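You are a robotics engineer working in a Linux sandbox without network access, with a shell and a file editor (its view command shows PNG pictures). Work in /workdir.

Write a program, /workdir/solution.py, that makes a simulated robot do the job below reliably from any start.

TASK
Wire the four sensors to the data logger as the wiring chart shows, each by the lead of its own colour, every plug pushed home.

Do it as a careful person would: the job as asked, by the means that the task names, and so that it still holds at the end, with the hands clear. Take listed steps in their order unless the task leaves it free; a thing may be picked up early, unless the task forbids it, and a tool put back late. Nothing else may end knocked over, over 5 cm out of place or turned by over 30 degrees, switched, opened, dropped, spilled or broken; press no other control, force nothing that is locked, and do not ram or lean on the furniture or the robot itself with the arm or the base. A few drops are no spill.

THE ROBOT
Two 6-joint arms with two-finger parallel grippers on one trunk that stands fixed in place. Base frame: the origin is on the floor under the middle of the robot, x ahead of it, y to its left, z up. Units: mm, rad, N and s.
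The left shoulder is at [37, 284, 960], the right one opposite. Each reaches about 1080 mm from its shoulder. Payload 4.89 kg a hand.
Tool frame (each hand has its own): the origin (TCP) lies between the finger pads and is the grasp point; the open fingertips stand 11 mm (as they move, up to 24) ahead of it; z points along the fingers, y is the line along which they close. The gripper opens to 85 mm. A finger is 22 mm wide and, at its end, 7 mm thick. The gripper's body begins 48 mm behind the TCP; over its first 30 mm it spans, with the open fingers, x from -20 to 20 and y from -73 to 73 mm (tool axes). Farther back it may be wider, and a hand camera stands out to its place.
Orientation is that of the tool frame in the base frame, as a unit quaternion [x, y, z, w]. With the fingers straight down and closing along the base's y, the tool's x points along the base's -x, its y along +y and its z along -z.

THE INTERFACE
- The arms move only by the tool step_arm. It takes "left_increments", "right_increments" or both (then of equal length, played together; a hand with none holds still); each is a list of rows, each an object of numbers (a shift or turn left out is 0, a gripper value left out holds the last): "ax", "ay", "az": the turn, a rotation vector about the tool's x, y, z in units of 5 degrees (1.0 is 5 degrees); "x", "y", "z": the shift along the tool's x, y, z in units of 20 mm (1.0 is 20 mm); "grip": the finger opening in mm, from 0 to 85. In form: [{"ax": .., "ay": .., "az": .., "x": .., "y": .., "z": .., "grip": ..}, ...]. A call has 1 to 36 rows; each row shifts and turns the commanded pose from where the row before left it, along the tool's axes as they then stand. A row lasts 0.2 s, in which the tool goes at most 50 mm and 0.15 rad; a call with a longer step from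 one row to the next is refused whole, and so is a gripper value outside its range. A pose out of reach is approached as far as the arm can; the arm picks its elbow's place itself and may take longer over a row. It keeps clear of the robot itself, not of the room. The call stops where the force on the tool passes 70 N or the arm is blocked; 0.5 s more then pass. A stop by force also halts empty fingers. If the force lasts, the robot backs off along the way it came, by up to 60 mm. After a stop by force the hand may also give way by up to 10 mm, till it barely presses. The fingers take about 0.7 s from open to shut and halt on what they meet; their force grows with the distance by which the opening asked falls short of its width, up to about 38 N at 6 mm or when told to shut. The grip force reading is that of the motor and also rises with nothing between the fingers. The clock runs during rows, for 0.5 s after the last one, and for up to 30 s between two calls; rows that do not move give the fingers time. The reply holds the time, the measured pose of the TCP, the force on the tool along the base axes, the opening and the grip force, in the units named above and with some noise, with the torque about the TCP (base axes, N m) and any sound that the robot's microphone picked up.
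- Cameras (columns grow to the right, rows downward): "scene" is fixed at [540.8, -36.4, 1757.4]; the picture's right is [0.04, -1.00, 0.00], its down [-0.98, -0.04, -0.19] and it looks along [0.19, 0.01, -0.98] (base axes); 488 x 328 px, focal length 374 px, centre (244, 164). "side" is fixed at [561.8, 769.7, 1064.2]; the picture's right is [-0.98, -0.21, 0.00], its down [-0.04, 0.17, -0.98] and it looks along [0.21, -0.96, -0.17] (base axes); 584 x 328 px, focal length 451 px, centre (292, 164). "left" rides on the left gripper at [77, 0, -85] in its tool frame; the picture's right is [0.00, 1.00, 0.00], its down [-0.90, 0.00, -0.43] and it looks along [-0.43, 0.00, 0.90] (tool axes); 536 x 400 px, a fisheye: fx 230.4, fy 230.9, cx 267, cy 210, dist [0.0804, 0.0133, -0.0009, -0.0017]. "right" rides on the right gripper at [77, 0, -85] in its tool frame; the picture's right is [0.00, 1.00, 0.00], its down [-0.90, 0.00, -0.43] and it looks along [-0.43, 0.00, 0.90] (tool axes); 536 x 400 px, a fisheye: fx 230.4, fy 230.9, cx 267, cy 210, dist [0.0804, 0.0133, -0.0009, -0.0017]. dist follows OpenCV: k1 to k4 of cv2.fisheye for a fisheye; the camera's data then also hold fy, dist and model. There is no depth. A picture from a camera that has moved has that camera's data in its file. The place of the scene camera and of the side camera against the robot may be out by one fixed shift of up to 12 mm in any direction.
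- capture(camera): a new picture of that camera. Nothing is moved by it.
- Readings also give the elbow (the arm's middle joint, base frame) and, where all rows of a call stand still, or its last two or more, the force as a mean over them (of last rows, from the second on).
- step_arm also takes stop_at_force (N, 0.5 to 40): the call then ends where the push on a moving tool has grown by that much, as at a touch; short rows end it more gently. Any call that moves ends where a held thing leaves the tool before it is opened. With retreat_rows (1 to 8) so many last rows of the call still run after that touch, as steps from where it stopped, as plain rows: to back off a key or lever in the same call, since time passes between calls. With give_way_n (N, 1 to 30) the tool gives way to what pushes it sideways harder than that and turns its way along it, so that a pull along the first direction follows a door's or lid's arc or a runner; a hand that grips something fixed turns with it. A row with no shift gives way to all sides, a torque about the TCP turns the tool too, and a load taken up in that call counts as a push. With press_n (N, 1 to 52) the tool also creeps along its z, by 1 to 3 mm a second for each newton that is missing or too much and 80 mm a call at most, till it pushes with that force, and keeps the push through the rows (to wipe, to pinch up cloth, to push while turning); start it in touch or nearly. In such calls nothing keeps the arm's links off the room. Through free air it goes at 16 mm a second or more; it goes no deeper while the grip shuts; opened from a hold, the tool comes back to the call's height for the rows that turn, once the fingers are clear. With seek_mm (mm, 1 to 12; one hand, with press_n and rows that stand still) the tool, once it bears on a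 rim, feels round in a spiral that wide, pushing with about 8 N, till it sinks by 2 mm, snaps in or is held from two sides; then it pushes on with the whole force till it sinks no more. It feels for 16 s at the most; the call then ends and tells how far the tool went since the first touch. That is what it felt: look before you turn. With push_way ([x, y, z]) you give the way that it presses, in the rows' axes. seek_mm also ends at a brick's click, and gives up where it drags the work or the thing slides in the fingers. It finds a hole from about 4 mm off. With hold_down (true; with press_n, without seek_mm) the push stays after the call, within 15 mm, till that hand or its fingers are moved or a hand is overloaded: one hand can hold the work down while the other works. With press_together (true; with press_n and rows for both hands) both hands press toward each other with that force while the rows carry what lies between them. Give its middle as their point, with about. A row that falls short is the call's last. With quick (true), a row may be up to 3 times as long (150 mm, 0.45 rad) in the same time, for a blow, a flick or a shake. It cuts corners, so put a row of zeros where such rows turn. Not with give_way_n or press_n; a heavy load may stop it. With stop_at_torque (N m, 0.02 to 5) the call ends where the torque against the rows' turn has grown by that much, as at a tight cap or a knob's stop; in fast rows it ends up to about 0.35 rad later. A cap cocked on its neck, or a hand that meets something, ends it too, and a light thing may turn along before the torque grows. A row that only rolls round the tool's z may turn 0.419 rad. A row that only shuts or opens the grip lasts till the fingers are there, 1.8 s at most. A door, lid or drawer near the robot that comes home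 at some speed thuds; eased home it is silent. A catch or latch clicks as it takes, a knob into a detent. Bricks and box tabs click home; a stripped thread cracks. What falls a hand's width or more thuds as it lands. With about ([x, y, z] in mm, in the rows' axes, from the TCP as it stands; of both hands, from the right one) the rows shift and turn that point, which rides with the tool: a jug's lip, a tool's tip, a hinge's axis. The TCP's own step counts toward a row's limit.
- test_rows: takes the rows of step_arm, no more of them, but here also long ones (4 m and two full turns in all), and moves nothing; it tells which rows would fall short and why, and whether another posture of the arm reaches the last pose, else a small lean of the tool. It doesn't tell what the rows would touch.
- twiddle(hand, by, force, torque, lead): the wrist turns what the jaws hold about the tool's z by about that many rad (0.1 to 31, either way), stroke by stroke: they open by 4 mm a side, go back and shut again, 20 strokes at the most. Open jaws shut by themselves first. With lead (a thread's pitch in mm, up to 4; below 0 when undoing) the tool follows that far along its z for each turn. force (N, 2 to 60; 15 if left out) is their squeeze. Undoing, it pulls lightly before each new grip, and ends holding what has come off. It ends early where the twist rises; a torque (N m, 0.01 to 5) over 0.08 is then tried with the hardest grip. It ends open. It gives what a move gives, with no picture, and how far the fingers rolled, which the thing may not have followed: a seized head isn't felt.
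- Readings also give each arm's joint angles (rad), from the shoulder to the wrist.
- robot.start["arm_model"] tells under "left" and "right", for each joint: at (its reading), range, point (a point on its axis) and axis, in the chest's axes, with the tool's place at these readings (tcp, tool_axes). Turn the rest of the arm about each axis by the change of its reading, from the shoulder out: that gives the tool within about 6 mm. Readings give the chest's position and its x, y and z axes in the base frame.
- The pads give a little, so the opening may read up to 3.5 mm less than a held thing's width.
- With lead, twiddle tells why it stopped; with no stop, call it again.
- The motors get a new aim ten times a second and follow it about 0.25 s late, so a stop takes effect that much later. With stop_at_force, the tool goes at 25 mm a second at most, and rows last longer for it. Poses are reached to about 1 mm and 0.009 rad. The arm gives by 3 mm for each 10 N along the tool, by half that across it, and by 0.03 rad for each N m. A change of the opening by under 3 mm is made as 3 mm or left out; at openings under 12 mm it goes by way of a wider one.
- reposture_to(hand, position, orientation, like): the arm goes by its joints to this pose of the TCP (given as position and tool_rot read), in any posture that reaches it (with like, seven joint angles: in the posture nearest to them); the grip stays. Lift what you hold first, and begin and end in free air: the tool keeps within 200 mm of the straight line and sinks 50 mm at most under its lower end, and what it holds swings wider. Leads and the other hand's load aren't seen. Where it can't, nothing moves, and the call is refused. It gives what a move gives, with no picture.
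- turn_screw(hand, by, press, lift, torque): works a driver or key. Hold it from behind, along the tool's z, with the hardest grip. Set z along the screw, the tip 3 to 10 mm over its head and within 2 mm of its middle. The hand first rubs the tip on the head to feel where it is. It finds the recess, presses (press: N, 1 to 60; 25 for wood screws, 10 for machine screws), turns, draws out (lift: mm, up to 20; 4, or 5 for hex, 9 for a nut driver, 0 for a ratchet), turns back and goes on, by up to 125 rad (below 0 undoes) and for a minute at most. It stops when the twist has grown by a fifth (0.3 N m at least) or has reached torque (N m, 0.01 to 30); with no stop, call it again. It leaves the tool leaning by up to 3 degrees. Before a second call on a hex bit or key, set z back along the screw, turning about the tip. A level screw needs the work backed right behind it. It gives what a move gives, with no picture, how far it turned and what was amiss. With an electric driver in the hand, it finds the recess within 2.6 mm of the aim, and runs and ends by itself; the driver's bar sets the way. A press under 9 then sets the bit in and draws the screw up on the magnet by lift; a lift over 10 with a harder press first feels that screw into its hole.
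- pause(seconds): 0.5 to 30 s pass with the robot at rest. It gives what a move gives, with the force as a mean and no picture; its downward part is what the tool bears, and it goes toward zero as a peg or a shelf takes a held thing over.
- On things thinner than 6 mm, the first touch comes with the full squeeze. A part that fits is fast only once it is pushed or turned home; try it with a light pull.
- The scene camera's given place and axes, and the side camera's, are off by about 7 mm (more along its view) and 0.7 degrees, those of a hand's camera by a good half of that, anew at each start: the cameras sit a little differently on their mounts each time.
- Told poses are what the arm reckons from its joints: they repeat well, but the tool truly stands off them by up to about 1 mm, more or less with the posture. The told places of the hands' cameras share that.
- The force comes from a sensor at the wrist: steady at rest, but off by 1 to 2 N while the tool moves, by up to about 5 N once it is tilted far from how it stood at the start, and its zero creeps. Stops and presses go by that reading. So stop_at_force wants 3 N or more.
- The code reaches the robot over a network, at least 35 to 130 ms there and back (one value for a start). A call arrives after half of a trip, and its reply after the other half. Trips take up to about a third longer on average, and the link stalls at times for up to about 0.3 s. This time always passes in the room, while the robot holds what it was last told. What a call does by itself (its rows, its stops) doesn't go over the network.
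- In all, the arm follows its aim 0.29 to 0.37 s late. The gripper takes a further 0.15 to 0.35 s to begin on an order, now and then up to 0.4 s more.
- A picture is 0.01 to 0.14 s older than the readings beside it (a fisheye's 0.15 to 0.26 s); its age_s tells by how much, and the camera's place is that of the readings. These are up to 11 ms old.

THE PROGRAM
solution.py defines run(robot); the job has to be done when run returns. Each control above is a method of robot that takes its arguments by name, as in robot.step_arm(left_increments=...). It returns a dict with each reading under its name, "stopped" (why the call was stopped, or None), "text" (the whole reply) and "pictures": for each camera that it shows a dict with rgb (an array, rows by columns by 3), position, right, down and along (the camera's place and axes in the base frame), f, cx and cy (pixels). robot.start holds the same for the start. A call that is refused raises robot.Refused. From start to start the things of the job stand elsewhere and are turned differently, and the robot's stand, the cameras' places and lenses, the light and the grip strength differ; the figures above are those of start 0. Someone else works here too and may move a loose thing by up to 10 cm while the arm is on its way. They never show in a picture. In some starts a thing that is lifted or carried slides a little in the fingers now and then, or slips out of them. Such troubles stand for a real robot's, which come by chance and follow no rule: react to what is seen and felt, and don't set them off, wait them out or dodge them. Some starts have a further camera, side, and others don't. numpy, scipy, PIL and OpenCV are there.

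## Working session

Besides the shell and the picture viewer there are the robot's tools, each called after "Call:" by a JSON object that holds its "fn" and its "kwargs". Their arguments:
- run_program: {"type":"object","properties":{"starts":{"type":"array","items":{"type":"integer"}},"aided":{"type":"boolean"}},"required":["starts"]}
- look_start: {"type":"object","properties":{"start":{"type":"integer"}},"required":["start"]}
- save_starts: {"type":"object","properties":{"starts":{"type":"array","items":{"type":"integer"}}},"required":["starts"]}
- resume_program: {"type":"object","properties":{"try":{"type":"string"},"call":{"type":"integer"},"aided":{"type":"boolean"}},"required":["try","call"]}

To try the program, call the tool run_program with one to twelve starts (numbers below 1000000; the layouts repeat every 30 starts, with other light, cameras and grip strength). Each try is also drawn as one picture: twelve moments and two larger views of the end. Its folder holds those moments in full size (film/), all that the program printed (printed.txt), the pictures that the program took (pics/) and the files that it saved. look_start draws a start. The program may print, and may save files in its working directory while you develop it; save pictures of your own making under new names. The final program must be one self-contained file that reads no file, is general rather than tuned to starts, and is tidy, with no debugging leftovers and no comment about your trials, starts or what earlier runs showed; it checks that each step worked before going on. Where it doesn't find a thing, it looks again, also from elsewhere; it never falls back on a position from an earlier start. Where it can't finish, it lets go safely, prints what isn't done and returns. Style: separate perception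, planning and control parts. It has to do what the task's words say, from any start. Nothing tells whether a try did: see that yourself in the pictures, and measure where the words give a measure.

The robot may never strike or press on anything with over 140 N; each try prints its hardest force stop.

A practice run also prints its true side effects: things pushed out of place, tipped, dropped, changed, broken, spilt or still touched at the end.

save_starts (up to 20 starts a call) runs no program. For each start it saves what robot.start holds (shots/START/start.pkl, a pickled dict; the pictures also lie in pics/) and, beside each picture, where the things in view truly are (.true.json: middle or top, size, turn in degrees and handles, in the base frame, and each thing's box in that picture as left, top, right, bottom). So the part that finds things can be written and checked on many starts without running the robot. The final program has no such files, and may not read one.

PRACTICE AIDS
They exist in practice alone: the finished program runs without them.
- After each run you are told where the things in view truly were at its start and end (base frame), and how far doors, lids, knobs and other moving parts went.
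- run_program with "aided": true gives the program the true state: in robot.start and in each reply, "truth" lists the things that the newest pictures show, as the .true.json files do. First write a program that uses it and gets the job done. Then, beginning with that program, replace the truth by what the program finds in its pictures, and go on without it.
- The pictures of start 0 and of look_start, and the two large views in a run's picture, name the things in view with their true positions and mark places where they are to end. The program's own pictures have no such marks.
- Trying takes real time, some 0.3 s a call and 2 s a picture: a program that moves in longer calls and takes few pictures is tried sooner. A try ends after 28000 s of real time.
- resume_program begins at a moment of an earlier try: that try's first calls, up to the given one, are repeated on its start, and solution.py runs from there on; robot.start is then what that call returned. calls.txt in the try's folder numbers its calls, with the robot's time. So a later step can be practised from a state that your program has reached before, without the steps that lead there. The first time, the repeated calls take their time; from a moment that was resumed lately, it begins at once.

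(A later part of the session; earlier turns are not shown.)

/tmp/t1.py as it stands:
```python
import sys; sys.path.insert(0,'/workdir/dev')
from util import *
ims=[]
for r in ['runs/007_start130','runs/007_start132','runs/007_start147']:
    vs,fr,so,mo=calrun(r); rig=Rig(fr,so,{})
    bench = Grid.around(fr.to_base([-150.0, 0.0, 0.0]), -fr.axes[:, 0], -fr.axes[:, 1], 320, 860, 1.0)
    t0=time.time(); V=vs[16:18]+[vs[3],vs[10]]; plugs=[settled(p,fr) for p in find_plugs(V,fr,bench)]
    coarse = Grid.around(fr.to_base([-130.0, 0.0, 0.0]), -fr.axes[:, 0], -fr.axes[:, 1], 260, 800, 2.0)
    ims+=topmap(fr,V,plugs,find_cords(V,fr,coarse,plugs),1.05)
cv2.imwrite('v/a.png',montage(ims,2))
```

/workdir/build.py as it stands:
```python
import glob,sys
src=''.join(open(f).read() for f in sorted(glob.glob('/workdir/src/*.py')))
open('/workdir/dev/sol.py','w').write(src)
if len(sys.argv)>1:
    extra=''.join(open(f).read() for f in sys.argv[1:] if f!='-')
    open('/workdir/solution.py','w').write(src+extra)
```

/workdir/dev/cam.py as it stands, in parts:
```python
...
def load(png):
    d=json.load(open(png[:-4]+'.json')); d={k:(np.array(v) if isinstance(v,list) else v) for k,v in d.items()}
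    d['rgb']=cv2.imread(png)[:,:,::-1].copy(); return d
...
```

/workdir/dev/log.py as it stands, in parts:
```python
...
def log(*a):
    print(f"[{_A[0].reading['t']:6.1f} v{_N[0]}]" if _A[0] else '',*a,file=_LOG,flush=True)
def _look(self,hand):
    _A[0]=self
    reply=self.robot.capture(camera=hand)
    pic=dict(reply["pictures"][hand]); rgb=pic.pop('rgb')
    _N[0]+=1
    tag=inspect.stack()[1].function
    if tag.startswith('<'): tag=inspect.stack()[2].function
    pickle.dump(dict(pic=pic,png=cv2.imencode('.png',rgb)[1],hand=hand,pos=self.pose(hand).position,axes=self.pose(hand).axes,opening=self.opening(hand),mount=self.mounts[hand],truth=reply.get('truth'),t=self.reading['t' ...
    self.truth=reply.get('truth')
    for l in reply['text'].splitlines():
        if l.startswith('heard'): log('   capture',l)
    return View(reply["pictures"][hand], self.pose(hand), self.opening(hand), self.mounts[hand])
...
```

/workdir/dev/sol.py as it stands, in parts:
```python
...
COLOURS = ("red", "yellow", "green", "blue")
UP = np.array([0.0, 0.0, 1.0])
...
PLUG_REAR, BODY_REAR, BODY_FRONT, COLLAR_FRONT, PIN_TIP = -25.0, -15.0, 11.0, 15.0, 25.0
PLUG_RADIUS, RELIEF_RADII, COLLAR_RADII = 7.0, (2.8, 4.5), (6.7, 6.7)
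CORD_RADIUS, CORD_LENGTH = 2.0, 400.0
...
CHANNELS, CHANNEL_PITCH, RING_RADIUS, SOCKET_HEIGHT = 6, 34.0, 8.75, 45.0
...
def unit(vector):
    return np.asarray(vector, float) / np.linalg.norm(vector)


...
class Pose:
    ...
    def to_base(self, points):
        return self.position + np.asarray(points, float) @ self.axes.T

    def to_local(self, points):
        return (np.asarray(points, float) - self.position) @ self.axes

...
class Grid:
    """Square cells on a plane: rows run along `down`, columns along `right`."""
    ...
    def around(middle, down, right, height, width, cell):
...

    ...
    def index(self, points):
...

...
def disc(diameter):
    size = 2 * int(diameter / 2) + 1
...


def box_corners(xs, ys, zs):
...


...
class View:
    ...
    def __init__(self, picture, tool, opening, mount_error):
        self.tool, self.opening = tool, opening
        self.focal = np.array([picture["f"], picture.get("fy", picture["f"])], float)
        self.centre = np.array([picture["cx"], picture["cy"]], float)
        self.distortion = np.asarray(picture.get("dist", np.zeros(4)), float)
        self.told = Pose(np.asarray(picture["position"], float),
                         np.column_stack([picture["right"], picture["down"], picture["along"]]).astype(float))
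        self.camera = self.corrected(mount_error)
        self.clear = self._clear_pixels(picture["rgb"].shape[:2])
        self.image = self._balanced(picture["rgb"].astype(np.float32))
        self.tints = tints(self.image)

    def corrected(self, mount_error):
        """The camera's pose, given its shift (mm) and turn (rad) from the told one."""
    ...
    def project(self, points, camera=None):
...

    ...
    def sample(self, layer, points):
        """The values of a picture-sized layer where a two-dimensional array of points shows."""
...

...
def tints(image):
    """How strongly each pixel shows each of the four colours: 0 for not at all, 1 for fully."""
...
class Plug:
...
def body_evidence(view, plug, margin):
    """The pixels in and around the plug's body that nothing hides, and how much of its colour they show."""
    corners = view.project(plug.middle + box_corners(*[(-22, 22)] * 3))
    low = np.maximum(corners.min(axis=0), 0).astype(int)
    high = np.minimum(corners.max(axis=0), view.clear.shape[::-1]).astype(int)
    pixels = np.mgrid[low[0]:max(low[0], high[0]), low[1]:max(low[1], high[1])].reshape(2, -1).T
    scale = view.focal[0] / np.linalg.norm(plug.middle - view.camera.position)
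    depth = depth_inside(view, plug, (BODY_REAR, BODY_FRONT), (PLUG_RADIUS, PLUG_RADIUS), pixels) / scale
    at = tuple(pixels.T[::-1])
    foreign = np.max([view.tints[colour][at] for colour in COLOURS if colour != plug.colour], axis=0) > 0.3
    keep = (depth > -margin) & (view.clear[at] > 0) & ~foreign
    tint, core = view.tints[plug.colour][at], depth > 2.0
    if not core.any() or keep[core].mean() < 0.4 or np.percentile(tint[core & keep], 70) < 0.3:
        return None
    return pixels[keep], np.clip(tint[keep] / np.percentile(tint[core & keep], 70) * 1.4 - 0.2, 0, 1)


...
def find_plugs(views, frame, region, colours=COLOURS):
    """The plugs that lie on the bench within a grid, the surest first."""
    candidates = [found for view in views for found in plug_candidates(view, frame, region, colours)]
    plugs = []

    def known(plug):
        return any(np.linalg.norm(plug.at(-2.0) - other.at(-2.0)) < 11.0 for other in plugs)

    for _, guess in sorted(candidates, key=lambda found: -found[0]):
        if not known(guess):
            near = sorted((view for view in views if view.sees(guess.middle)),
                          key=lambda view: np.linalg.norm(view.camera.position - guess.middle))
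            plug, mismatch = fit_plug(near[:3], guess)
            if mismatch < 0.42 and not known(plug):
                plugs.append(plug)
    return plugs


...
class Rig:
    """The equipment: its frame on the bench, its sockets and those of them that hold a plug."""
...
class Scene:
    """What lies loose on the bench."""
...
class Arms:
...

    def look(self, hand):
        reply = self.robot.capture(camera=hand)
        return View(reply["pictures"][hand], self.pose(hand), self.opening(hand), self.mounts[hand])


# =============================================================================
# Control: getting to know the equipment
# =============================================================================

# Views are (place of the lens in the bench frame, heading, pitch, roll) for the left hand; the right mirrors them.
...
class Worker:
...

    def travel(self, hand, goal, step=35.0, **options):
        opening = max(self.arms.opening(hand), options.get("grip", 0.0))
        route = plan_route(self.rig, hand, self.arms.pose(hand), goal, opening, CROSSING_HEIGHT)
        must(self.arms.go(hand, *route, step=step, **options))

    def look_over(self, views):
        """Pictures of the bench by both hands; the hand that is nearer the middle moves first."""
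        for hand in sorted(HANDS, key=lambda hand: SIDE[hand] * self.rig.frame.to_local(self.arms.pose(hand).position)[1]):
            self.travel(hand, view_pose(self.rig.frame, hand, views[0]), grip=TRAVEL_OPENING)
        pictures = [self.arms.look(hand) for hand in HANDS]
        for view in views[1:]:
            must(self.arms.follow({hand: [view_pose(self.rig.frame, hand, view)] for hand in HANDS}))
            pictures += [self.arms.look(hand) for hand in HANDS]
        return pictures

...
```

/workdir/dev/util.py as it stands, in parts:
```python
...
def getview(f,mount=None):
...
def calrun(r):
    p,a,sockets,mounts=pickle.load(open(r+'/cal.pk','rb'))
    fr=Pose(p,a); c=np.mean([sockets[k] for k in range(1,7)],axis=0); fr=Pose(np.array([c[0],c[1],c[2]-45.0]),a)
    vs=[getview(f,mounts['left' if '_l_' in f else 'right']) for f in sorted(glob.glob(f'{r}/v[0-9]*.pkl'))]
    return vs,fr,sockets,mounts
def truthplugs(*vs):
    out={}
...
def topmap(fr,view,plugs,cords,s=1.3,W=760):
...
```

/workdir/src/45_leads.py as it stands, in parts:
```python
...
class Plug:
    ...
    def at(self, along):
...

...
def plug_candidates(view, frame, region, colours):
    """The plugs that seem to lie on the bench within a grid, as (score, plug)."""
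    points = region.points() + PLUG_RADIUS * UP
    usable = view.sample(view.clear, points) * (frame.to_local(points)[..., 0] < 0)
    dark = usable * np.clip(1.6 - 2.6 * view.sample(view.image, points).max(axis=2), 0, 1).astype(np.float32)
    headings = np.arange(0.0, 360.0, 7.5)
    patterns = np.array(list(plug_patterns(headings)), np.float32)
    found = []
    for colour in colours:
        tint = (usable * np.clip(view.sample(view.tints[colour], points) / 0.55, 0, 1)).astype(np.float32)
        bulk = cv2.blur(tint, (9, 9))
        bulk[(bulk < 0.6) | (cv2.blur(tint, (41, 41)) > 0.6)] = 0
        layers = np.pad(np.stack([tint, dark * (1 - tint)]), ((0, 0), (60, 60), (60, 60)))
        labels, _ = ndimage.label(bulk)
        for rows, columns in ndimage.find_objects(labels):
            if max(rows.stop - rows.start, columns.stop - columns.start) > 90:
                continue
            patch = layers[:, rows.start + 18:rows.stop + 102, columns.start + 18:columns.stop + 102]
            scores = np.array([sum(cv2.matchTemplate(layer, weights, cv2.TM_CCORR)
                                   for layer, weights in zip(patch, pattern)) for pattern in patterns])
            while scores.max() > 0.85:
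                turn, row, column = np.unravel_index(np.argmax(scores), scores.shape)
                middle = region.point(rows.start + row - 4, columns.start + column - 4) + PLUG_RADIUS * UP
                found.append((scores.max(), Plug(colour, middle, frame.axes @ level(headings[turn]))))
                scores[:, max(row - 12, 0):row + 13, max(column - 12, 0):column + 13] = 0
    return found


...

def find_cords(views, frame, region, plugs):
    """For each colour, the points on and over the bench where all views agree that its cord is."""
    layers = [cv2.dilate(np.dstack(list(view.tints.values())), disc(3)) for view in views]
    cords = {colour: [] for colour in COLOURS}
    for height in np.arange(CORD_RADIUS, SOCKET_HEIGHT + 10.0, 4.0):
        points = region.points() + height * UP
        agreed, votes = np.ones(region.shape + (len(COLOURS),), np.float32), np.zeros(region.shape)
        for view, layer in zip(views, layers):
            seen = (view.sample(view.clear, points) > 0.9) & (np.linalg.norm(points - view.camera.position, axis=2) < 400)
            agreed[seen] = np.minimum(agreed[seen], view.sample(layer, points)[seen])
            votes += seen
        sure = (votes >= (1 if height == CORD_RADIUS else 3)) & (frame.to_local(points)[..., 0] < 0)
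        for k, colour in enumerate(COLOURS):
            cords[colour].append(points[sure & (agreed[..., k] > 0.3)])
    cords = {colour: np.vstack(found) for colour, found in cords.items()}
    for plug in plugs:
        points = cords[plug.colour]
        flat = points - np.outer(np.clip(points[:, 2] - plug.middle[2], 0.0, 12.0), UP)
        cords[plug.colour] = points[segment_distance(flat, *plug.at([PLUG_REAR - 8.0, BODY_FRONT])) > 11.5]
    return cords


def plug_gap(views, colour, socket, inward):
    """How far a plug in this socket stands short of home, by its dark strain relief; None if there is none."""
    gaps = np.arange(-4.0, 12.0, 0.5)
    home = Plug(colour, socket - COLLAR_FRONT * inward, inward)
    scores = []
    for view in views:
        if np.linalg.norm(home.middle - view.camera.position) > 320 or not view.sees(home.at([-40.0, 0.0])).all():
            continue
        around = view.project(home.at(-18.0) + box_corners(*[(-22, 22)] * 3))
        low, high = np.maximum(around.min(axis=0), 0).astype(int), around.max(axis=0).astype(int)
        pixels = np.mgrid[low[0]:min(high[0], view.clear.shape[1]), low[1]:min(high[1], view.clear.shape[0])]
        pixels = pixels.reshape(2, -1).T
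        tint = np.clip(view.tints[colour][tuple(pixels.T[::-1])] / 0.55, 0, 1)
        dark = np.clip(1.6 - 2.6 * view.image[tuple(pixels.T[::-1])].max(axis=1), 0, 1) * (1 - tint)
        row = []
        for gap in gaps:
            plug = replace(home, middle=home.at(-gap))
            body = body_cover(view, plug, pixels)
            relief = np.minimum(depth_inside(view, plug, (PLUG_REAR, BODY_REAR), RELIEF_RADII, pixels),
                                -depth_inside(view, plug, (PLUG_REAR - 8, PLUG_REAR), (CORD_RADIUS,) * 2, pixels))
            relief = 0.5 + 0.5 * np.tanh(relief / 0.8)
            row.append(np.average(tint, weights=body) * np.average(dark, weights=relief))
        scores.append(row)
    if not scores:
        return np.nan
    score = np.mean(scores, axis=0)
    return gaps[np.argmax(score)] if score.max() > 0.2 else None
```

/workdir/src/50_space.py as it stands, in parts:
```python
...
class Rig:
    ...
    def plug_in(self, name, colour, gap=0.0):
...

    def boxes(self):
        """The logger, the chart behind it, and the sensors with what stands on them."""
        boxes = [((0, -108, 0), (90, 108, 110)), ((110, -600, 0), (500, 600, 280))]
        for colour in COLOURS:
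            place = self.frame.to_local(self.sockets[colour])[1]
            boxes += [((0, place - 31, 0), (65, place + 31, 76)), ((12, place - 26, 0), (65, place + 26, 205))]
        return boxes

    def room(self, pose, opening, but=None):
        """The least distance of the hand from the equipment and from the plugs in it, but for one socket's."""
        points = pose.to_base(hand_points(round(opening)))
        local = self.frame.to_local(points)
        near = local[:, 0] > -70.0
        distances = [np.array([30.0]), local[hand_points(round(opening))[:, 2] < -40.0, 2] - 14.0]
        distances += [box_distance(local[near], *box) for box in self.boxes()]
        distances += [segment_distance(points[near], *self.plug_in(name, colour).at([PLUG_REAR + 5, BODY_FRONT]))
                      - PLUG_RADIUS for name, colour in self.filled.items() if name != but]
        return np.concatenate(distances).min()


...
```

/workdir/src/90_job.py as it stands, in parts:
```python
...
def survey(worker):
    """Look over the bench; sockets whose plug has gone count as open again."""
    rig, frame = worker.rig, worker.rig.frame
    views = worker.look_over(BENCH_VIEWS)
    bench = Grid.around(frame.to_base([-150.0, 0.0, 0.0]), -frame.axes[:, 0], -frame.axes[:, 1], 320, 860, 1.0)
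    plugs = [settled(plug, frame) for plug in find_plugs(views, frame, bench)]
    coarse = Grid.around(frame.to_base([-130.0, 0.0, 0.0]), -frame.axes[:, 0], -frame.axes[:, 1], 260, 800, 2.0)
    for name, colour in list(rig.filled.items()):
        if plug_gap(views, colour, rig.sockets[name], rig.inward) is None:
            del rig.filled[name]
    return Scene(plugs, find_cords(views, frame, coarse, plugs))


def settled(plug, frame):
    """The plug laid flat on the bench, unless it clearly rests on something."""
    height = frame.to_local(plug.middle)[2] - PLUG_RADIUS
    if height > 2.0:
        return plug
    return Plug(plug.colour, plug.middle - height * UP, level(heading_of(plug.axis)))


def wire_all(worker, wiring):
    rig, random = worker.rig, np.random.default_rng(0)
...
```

View /workdir/v/a.png

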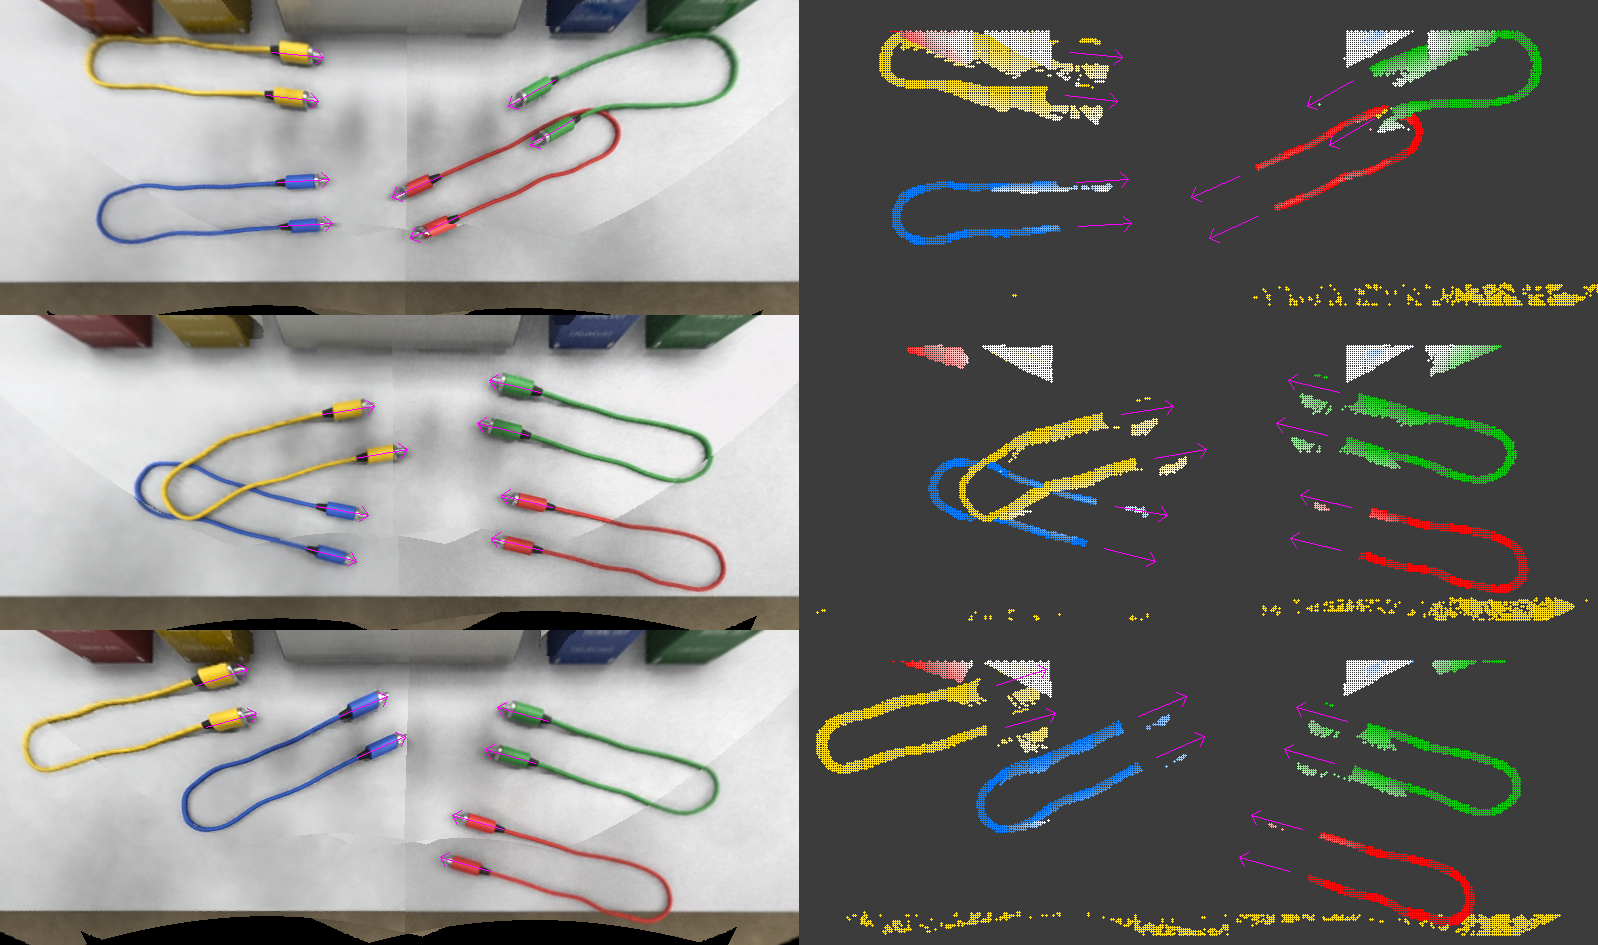

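```bash
cd /workdir && python3 - <<'E'
s=open('src/45_leads.py').read()
a=s.index("def find_cords("); b=s.index("def plug_gap(")
s=s[:a]+'''def outline_mask(view, shapes, grow):
    """1 on the pixels that show these convex shapes, each given by its points."""
    mask = np.zeros(view.clear.shape, np.uint8)
    for points in shapes:
        cv2.fillConvexPoly(mask, cv2.convexHull(np.rint(view.project(points)).astype(np.int32)), 1)
    return cv2.dilate(mask, disc(2 * grow + 1))


def plug_body(plug):
    aside = unit(np.cross(UP, plug.axis))
    angles = np.linspace(0, 2 * np.pi, 12, endpoint=False)
    ring = np.outer(np.cos(angles), aside) + np.outer(np.sin(angles), np.cross(plug.axis, aside))
    return np.vstack([plug.at(end) + (PLUG_RADIUS + 1.0) * ring for end in (BODY_REAR - 1.0, COLLAR_FRONT)])


def find_cords(views, region, plugs, sensors):
    """For each colour, the points on and over the bench where its cord is.

    A point counts where two views show colour that nothing else explains and no view shows bare bench.
    """
    shown, bare = [], []
    for view in views:
        tinted = np.dstack([view.tints[colour] > 0.28 for colour in COLOURS]).astype(np.uint8)
        known = np.dstack([outline_mask(view, [plug_body(plug) for plug in plugs if plug.colour == colour]
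                                        + [sensors[colour]], 2) for colour in COLOURS])
        hidden = np.maximum(outline_mask(view, map(plug_body, plugs), 0), view.clear == 0)
        shown.append((tinted * (1 - known) * view.clear[..., None]).astype(np.float32))
        bare.append(((1 - cv2.dilate(tinted, disc(3))) * (1 - hidden)[..., None]).astype(np.float32))

    cords = {colour: [] for colour in COLOURS}
    for height in np.arange(CORD_RADIUS, SOCKET_HEIGHT + 10.0, 3.0):
        points = region.points() + height * UP
        votes, vetoes, watchers = 0, 0, 0
        for view, colours, blank in zip(views, shown, bare):
            near = (np.linalg.norm(points - view.camera.position, axis=2) < 420.0)[..., None]
            votes += near & (view.sample(colours, points) > 0.5)
            vetoes += near & (view.sample(blank, points) > 0.7)
            watchers += near & (view.sample(view.clear, points) > 0.5)[..., None]
        lying = height == CORD_RADIUS
        found = (vetoes == 0) & (votes >= (np.clip(watchers, 1, 2) if lying else 2))
        for k, colour in enumerate(COLOURS):
            cords[colour].append(points[found[..., k]])
            for view, colours in zip(views, shown if lying else []):
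                pixels = np.clip(np.rint(view.project(cords[colour][0])).astype(int), 0, np.array(view.clear.shape[::-1]) - 1)
                explained = np.zeros(view.clear.shape, np.uint8)
                explained[pixels[:, 1], pixels[:, 0]] = 1
                colours[..., k] *= 1 - cv2.dilate(explained, disc(7))
    return {colour: np.vstack(points) for colour, points in cords.items()}


'''+s[b:]
s=s.replace('''    usable = view.sample(view.clear, points) * (frame.to_local(points)[..., 0] < 0)
''','''    near = np.linalg.norm((points - view.camera.position)[..., :2], axis=2) < 300.0
    usable = view.sample(view.clear, points) * near * (frame.to_local(points)[..., 0] < 0)
''')
s=s.replace("bulk[(bulk < 0.6) |","bulk[(bulk < 0.78) |")
open('src/45_leads.py','w').write(s)
s=open('src/90_job.py').read()
a=s.index("    coarse = Grid"); b=s.index("def settled")
s=s[:a]+'''    for name, colour in list(rig.filled.items()):
        if plug_gap(views, colour, rig.sockets[name], rig.inward) is None:
            del rig.filled[name]
    return Scene(plugs, find_all_cords(views, rig, plugs))


def find_all_cords(views, rig, plugs):
    frame = rig.frame
    region = Grid.around(frame.to_base([-132.0, 0.0, 0.0]), -frame.axes[:, 0], -frame.axes[:, 1], 260, 800, 2.0)
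    seated = [rig.plug_in(name, colour) for name, colour in rig.filled.items()]
    sensors = {colour: frame.to_base(box_corners(*zip(*rig.sensor_box(colour)))) for colour in COLOURS}
    return find_cords(views, region, plugs + seated, sensors)


'''+s[b:]
open('src/90_job.py','w').write(s)
s=open('src/50_space.py').read()
a=s.index("    def boxes(self):"); b=s.index("    def room(")
s=s[:a]+'''    def sensor_box(self, colour):
        place = self.frame.to_local(self.sockets[colour])[1]
        return np.array([0.0, place - 31.0, 0.0]), np.array([65.0, place + 31.0, 76.0])

    def boxes(self):
        """The logger, the chart behind it, and the sensors with what stands on them."""
        sensors = [self.sensor_box(colour) for colour in COLOURS]
        towers = [(low + (12.0, 5.0, 0.0), high + (0.0, -5.0, 130.0)) for low, high in sensors]
        return [((0, -108, 0), (90, 108, 110)), ((110, -600, 0), (500, 600, 280))] + sensors + towers

'''+s[b:]
open('src/50_space.py','w').write(s)
E
python3 build.py dev/log.py; sed -i 's/find_cords(V,fr,coarse,plugs)/find_all_cords(V,rig,plugs)/; s/^    coarse = .*/    print(time.time()-t0,len(plugs))/' /tmp/t1.py; python3 /tmp/t1.py
```

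```text
5.997091770172119 9
3.8948750495910645 8
5.8560471534729 8
```

View /workdir/v/a.png

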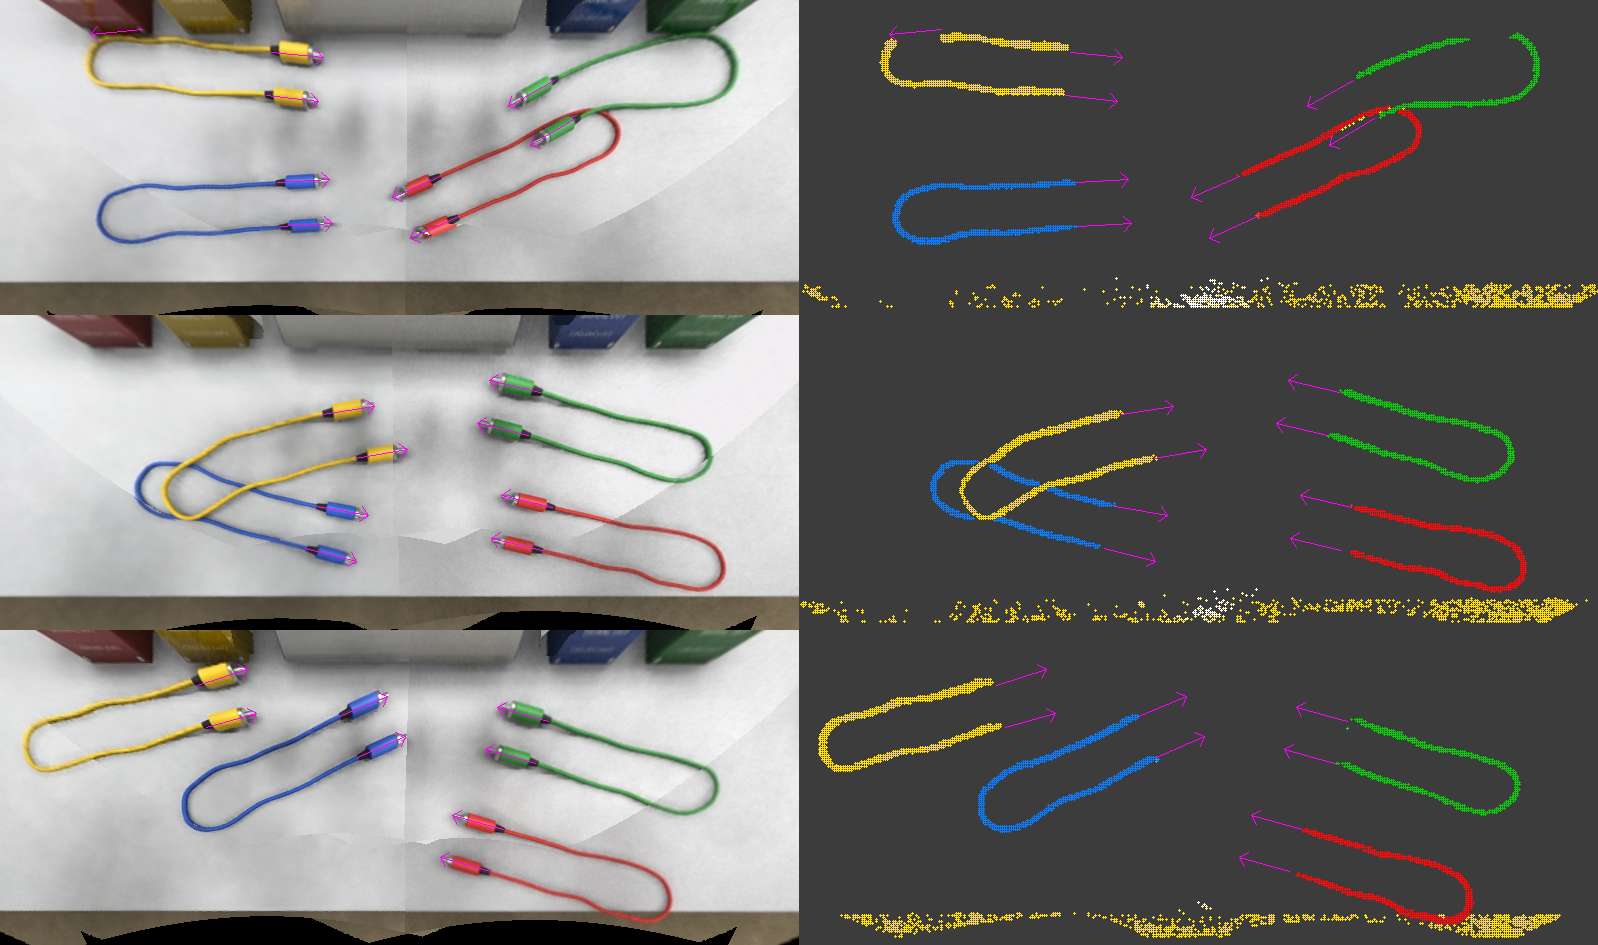

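```bash
cd /workdir && python3 - <<'E'
s=open('src/45_leads.py').read()
s=s.replace('''        known = np.dstack([outline_mask(view, [plug_body(plug) for plug in plugs if plug.colour == colour]
                                        + [sensors[colour]], 2) for colour in COLOURS])
''','''        known = np.dstack([outline_mask(view, [plug_body(plug) for plug in plugs if plug.colour == colour], 2)
                           | view.backdrop[colour] for colour in COLOURS])
        on_light = cv2.blur(view.image.min(axis=2), (15, 15)) > 0.38
''')
s=s.replace("(1 - known) * view.clear[..., None])","(1 - known) * (view.clear * on_light)[..., None])")
s=s.replace("def find_cords(views, region, plugs, sensors):","def find_cords(views, region, plugs):")
s=s.replace("    keep = (depth > -margin) & (view.clear[at] > 0) & ~foreign\n","    keep = (depth > -margin) & (view.clear[at] > 0) & ~foreign & (view.backdrop[plug.colour][at] == 0)\n")
s=s.replace("if mismatch < 0.42 and not known(plug):","if mismatch < 0.42 and not known(plug) and frame.to_local(plug.middle)[0] < 2.0 - PLUG_RADIUS:")
open('src/45_leads.py','w').write(s)
s=open('src/20_view.py').read()
s=s.replace('''        self.tints = tints(self.image)
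''','''        self.tints = tints(self.image)
        self.backdrop = dict.fromkeys(COLOURS, np.zeros(self.clear.shape, np.uint8))
''')
open('src/20_view.py','w').write(s)
s=open('src/90_job.py').read()
s=s.replace('''    sensors = {colour: frame.to_base(box_corners(*zip(*rig.sensor_box(colour)))) for colour in COLOURS}
    return find_cords(views, region, plugs + seated, sensors)''','''    return find_cords(views, region, plugs + seated)''')
open('src/90_job.py','w').write(s)
s=open('src/80_worker.py').read()
s=s.replace("self.arms.look(hand)","self.look(hand)")
s=s.replace('''    def travel(self''','''    def look(self, hand):
        """A picture in which the sensors are marked, since they have the colours of their leads."""
        view = self.arms.look(hand)
        for colour in COLOURS:
            corners = self.rig.frame.to_base(box_corners(*zip(*self.rig.sensor_box(colour))))
            view.backdrop[colour] = outline_mask(view, [corners], 1)
        return view

    def travel(self''')
open('src/80_worker.py','w').write(s)
s=open('dev/log.py').read()
s=s.replace('''    tag=inspect.stack()[1].function
    if tag.startswith('<'): tag=inspect.stack()[2].function
''','''    tag=[f.function for f in inspect.stack()[1:5] if not f.function.startswith('<') and f.function!='look'][0]
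''')
open('dev/log.py','w').write(s)
s=open('dev/util.py').read()
s=s.replace("    return vs,fr,sockets,mounts\n","""    rig=Rig(fr,sockets,{})
    for v in vs:
        for c in COLOURS: v.backdrop[c]=outline_mask(v,[fr.to_base(box_corners(*zip(*rig.sensor_box(c))))],1)
    return vs,fr,sockets,mounts
""")
s+='''
class Run:
    def __init__(self,r):
        self.r=r if os.path.isdir(r) else sorted(glob.glob(f'/workdir/runs/*{r}'))[-1]
        p,a,self.so,self.mo=pickle.load(open(self.r+'/cal.pk','rb')); self.fr=Pose(p,a); self.rig=Rig(self.fr,self.so,{})
    def v(self,n):
        f=glob.glob(f'{self.r}/v{n:03d}_*')[0]; v=getview(f,self.mo['left' if '_l_' in os.path.basename(f) else 'right'])
        for c in COLOURS: v.backdrop[c]=outline_mask(v,[self.fr.to_base(box_corners(*zip(*self.rig.sensor_box(c))))],1)
        return v
    def scenes(self): return [int(os.path.basename(f)[1:4]) for f in sorted(glob.glob(self.r+'/s[0-9]*.pk'))]
    def scene(self,n):
        d=pickle.load(open(f'{self.r}/s{n:03d}.pk','rb')); return Scene([Plug(*p) for p in d['plugs']],d['cords']),Rig(self.fr,self.so,d['filled'])
    def views(self,n): return [self.v(k) for k in range(n-3,n+1)]
    def top(self,n,s=0.8,both=False):
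        sc,rig=self.scene(n); a,b=topmap(self.fr,self.views(n)[:2],sc.plugs,sc.cords if both else None,s,660)
        cv2.putText(a,f'{self.r[-4:]} v{n}',(3,12),0,0.45,(255,255,255),1); return [a,b] if both else [a]
'''
open('dev/util.py','w').write(s)
E
python3 build.py dev/log.py; python3 /tmp/t1.py; python3 -m pyflakes dev/sol.py 2>&1 | head
```

```text
5.417309999465942 8
3.845442056655884 8
5.80078911781311 8
python3.13: No module named pyflakes
```

Call:
{"fn": "run_program", "kwargs": {"starts": [120,132,147], "aided": true}}

```text
start 120: the program ran to its end; ended at 2576 s after 1030 calls; force stops 1, the hardest at 70 N; side effects: none; picture: runs/008_start120/film.png
truly, at the start (base frame, mm): red lead middle [681.0, -321.0, 743.0]; red plug middle [675.0, -203.0, 747.0], turned -1.0 degrees; red plug middle [717.0, -208.0, 747.0], turned 172.0 degrees; yellow lead middle [752.0, 112.0, 743.0]; yellow plug middle [769.0, -5.0, 747.0], turned 19.0 degrees; yellow plug middle [808.0, 8.0, 747.0], turned -170.0 degrees; blue lead middle [648.0, 111.0, 743.0]; blue plug middle [639.0, -6.0, 747.0], turned 7.0 degrees; blue plug middle [680.0, -2.0, 747.0], turned -176.0 degrees; green lead middle [783.0, -268.0, 743.0]; green plug middle [754.0, -154.0, 747.0], turned 19.0 degrees; green plug middle [796.0, -151.0, 747.0], turned -177.0 degrees; sieve lid middle [710.0, 445.0, 754.0], turned -90.0 degrees; black sieve middle [825.0, 445.0, 756.0], turned -110.0 degrees; teal sieve middle [705.0, 560.0, 756.0], turned -98.0 degrees
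truly, at the end (base frame, mm): red lead middle [681.0, -321.0, 743.0]; red plug middle [675.0, -203.0, 747.0], turned -1.0 degrees; red plug middle [717.0, -208.0, 747.0], turned 172.0 degrees; yellow lead middle [696.0, 61.0, 752.0]; yellow plug middle [729.0, -54.0, 747.0], turned -162.0 degrees; yellow plug middle [834.0, 60.0, 784.0], turned 94.0 degrees; blue lead middle [574.0, 80.0, 710.0]; blue plug middle [632.0, -13.0, 747.0], turned -145.0 degrees; blue plug middle [652.0, 10.0, 746.0], turned -132.0 degrees; green lead middle [783.0, -268.0, 743.0]; green plug middle [754.0, -154.0, 747.0], turned 19.0 degrees; green plug middle [796.0, -151.0, 747.0], turned -177.0 degrees; sieve lid middle [710.0, 445.0, 754.0], turned -90.0 degrees; wiring chart middle [1073.0, 81.0, 873.0], turned -86.0 degrees; teal sieve middle [705.0, 560.0, 756.0], turned -98.0 degrees; black sieve middle [825.0, 445.0, 756.0], turned -110.0 degrees
yellow lead: a move was stopped (stopped in row 14 (left hand): the force on the tool passed its limit at 70 N (the readings are from after the stop); the commanded pose is now the measured one); looking again
yellow lead: a move was stopped (stopped in row 15 (right hand): the force on the tool changed by as much as was asked; the commanded pose now lies on the row's line, as far along as the tool got); looking again
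yellow lead: the plug has slid in the fingers; looking again
yellow lead: the plug has slid in the fingers; looking again
yellow lead: the plug has slid in the fingers; looking again
yellow lead: the plug has slid in the fingers; looking again
yellow lead: the plug has slid in the fingers; looking again
yellow lead: the plug has slid in the fingers; looking again
yellow lead: the plug has slid in the fingers; looking again
yellow lead: the plug has slid in the fingers; looking again
yellow lead: the plug has slid in the fingers; looking again
yellow lead: the plug has slid in the fingers; looking again
yellow lead: the plug has slid in the fingers; looking again
yellow lead: the plug has slid in the fingers; looking again
yellow lead: the plug has slid in the fingers; looking again
yellow lead: the plug is not where it was; looking again
yellow lead: the plug has slid in the fingers; looking again
yellow lead: the plug has slid in the fingers; looking again
yellow lead: the plug has slid in the fingers; looking again
yellow lead: the plug has slid in the fingers; looking again
yellow lead: the plug has slid in the fingers; looking again
yellow lead: the plug has slid in the fingers; looking again
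yellow lead: the plug has slid in the fingers; looking again
yellow lead: the plug has slid in the fingers; looking again
yellow lead: the plug has slid in the fingers; looking again
yellow lead: the plug has slid in the fingers; looking again
yellow lead: the plug has slid in the fingers; looking again
yellow lead: the plug has slid in the fingers; looking again
yellow lead: the plug has slid in the fingers; looking again
yellow lead: the plug has slid in the fingers; looking again
filled {1: 'yellow'}

start 132: the program ran to its end; ended at 2620 s after 1033 calls; force stops 0; side effects: none; picture: runs/008_start132/film.png
truly, at the start (base frame, mm): red lead middle [655.0, -255.0, 743.0]; red plug middle [661.0, -137.0, 747.0], turned -7.0 degrees; red plug middle [702.0, -147.0, 747.0], turned 166.0 degrees; yellow lead middle [735.0, 118.0, 745.0]; yellow plug middle [746.0, -8.0, 747.0], turned -170.0 degrees; yellow plug middle [788.0, 23.0, 747.0], turned 10.0 degrees; blue lead middle [701.0, 146.0, 743.0]; blue plug middle [651.0, 39.0, 747.0], turned -11.0 degrees; blue plug middle [693.0, 29.0, 747.0], turned 167.0 degrees; green lead middle [761.0, -242.0, 743.0]; green plug middle [770.0, -125.0, 747.0], turned 0.0 degrees; green plug middle [811.0, -135.0, 747.0], turned 164.0 degrees; sieve lid middle [710.0, 445.0, 754.0], turned -90.0 degrees; black sieve middle [825.0, 445.0, 756.0], turned -110.0 degrees; teal sieve middle [705.0, 560.0, 756.0], turned -98.0 degrees
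truly, at the end (base frame, mm): red lead middle [655.0, -255.0, 743.0]; red plug middle [661.0, -137.0, 747.0], turned -7.0 degrees; red plug middle [702.0, -147.0, 747.0], turned 166.0 degrees; yellow lead middle [703.0, 75.0, 752.0]; yellow plug middle [753.0, -24.0, 747.0], turned -146.0 degrees; yellow plug middle [834.0, 60.0, 784.0], turned 94.0 degrees; blue lead middle [565.0, 111.0, 704.0]; blue plug middle [639.0, 32.0, 747.0], turned -133.0 degrees; blue plug middle [646.0, 54.0, 746.0], turned -128.0 degrees; green lead middle [761.0, -242.0, 743.0]; green plug middle [770.0, -125.0, 747.0], turned 0.0 degrees; green plug middle [811.0, -135.0, 747.0], turned 164.0 degrees; wiring chart middle [1089.0, -15.0, 873.0], turned -90.0 degrees; bleed cap middle [690.0, -585.0, 752.0], turned -90.0 degrees; cell head middle [800.0, -500.0, 765.0], turned -90.0 degrees; sheathed clay specimen middle [710.0, -655.0, 778.0], turned -90.0 degrees
yellow lead: the plug is not where it was; looking again
yellow lead: the plug has slid in the fingers; looking again
yellow lead: the plug has slid in the fingers; looking again
yellow lead: the plug has slid in the fingers; looking again
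yellow lead: the plug has slid in the fingers; looking again
yellow lead: the plug has slid in the fingers; looking again
yellow lead: the plug has slid in the fingers; looking again
yellow lead: the plug has slid in the fingers; looking again
yellow lead: the plug has slid in the fingers; looking again
yellow lead: the plug has slid in the fingers; looking again
yellow lead: the plug has slid in the fingers; looking again
yellow lead: the plug has slid in the fingers; looking again
yellow lead: the plug has slid in the fingers; looking again
yellow lead: the plug has slid in the fingers; looking again
yellow lead: the plug has slid in the fingers; looking again
yellow lead: the plug has slid in the fingers; looking again
yellow lead: the plug has slid in the fingers; looking again
yellow lead: the plug has slid in the fingers; looking again
yellow lead: the plug has slid in the fingers; looking again
yellow lead: the plug has slid in the fingers; looking again
yellow lead: the plug has slid in the fingers; looking again
yellow lead: the plug has slid in the fingers; looking again
yellow lead: the plug has slid in the fingers; looking again
yellow lead: the plug has slid in the fingers; looking again
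yellow lead: the plug has slid in the fingers; looking again
yellow lead: the plug has slid in the fingers; looking again
yellow lead: the plug has slid in the fingers; looking again
yellow lead: the plug has slid in the fingers; looking again
yellow lead: the plug has slid in the fingers; looking again
yellow lead: the plug has slid in the fingers; looking again
filled {1: 'yellow'}

start 147: the program ran to its end; ended at 2988 s after 1023 calls; force stops 0; side effects: none; picture: runs/008_start147/film.png
truly, at the start (base frame, mm): red lead middle [693.0, -256.0, 743.0]; red plug middle [706.0, -139.0, 747.0], turned -14.0 degrees; red plug middle [746.0, -151.0, 747.0], turned 163.0 degrees; yellow lead middle [836.0, 201.0, 743.0]; yellow plug middle [842.0, 83.0, 747.0], turned 14.0 degrees; yellow plug middle [883.0, 93.0, 747.0], turned -175.0 degrees; blue lead middle [788.0, 55.0, 743.0]; blue plug middle [817.0, -59.0, 747.0], turned 26.0 degrees; blue plug middle [855.0, -41.0, 747.0], turned -157.0 degrees; green lead middle [796.0, -299.0, 743.0]; green plug middle [809.0, -182.0, 747.0], turned -2.0 degrees; green plug middle [849.0, -194.0, 747.0], turned 163.0 degrees
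truly, at the end (base frame, mm): red lead middle [763.0, -92.0, 754.0]; red plug middle [884.0, -91.0, 784.0], turned -54.0 degrees; red plug middle [848.0, -149.0, 746.0], turned -149.0 degrees; yellow lead middle [748.0, 61.0, 754.0]; yellow plug middle [884.0, 10.0, 784.0], turned 95.0 degrees; yellow plug middle [779.0, 212.0, 746.0], turned 158.0 degrees; blue lead middle [788.0, 55.0, 743.0]; blue plug middle [817.0, -59.0, 747.0], turned 24.0 degrees; blue plug middle [855.0, -41.0, 747.0], turned -156.0 degrees; green lead middle [798.0, -300.0, 743.0]; green plug middle [831.0, -190.0, 747.0], turned -28.0 degrees; green plug middle [850.0, -196.0, 747.0], turned 161.0 degrees; wiring chart middle [1227.0, -82.0, 873.0], turned -92.0 degrees; bleed cap middle [740.0, -635.0, 752.0], turned -90.0 degrees; cell head middle [850.0, -550.0, 765.0], turned -90.0 degrees
yellow lead: the plug has slid in the fingers; looking again
yellow lead: the plug has slid in the fingers; looking again
yellow lead: the plug has slid in the fingers; looking again
yellow lead: the plug has slid in the fingers; looking again
yellow lead: the plug has slid in the fingers; looking again
yellow lead: the plug has slid in the fingers; looking again
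red lead: the plug has slid in the fingers; looking again
red lead: the plug has slid in the fingers; looking again
red lead: the plug is not where it was; looking again
red lead: the plug has slid in the fingers; looking again
red lead: the plug has slid in the fingers; looking again
red lead: the plug has slid in the fingers; looking again
red lead: the plug has slid in the fingers; looking again
red lead: the plug has slid in the fingers; looking again
red lead: the plug has slid in the fingers; looking again
red lead: the plug has slid in the fingers; looking again
red lead: the plug has slid in the fingers; looking again
red lead: the plug has slid in the fingers; looking again
red lead: the plug has slid in the fingers; looking again
red lead: the plug has slid in the fingers; looking again
red lead: the plug has slid in the fingers; looking again
red lead: the plug has slid in the fingers; looking again
red lead: the plug has slid in the fingers; looking again
red lead: the plug has slid in the fingers; looking again
red lead: the plug has slid in the fingers; looking again
red lead: the plug has slid in the fingers; looking again
red lead: the plug has slid in the fingers; looking again
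red lead: the plug has slid in the fingers; looking again
red lead: the plug has slid in the fingers; looking again
red lead: the plug has slid in the fingers; looking again
red lead: the plug has slid in the fingers; looking again
filled {1: 'yellow', 4: 'red'}
```

```bash
cd /workdir; ls; wc -l src/* dev/*.py; ls runs | tail -20
```

```text
build.py
dev
mont.py
pics
runs
shots
solution.py
src
start0
v
    31 src/00_head.py
   125 src/10_geometry.py
    80 src/20_view.py
   176 src/30_equipment.py
    68 src/40_chart.py
   233 src/45_leads.py
   102 src/50_space.py
   239 src/60_actions.py
    75 src/70_arms.py
    95 src/75_inspect.py
   163 src/80_worker.py
    68 src/90_job.py
    41 dev/base.py
    35 dev/cam.py
    19 dev/e1.py
    44 dev/e2.py
    32 dev/e3.py
     9 dev/e4.py
    22 dev/e5.py
    68 dev/log.py
  1455 dev/sol.py
    30 dev/tcal.py
    21 dev/tplan.py
    78 dev/util.py
  3309 total
005_start0
006_start120
006_start121
006_start122
006_start123
006_start124
006_start125
006_start126
006_start127
006_start128
006_start129
007_start130
007_start132
007_start136
007_start138
007_start146
007_start147
008_start120
008_start132
008_start147
```

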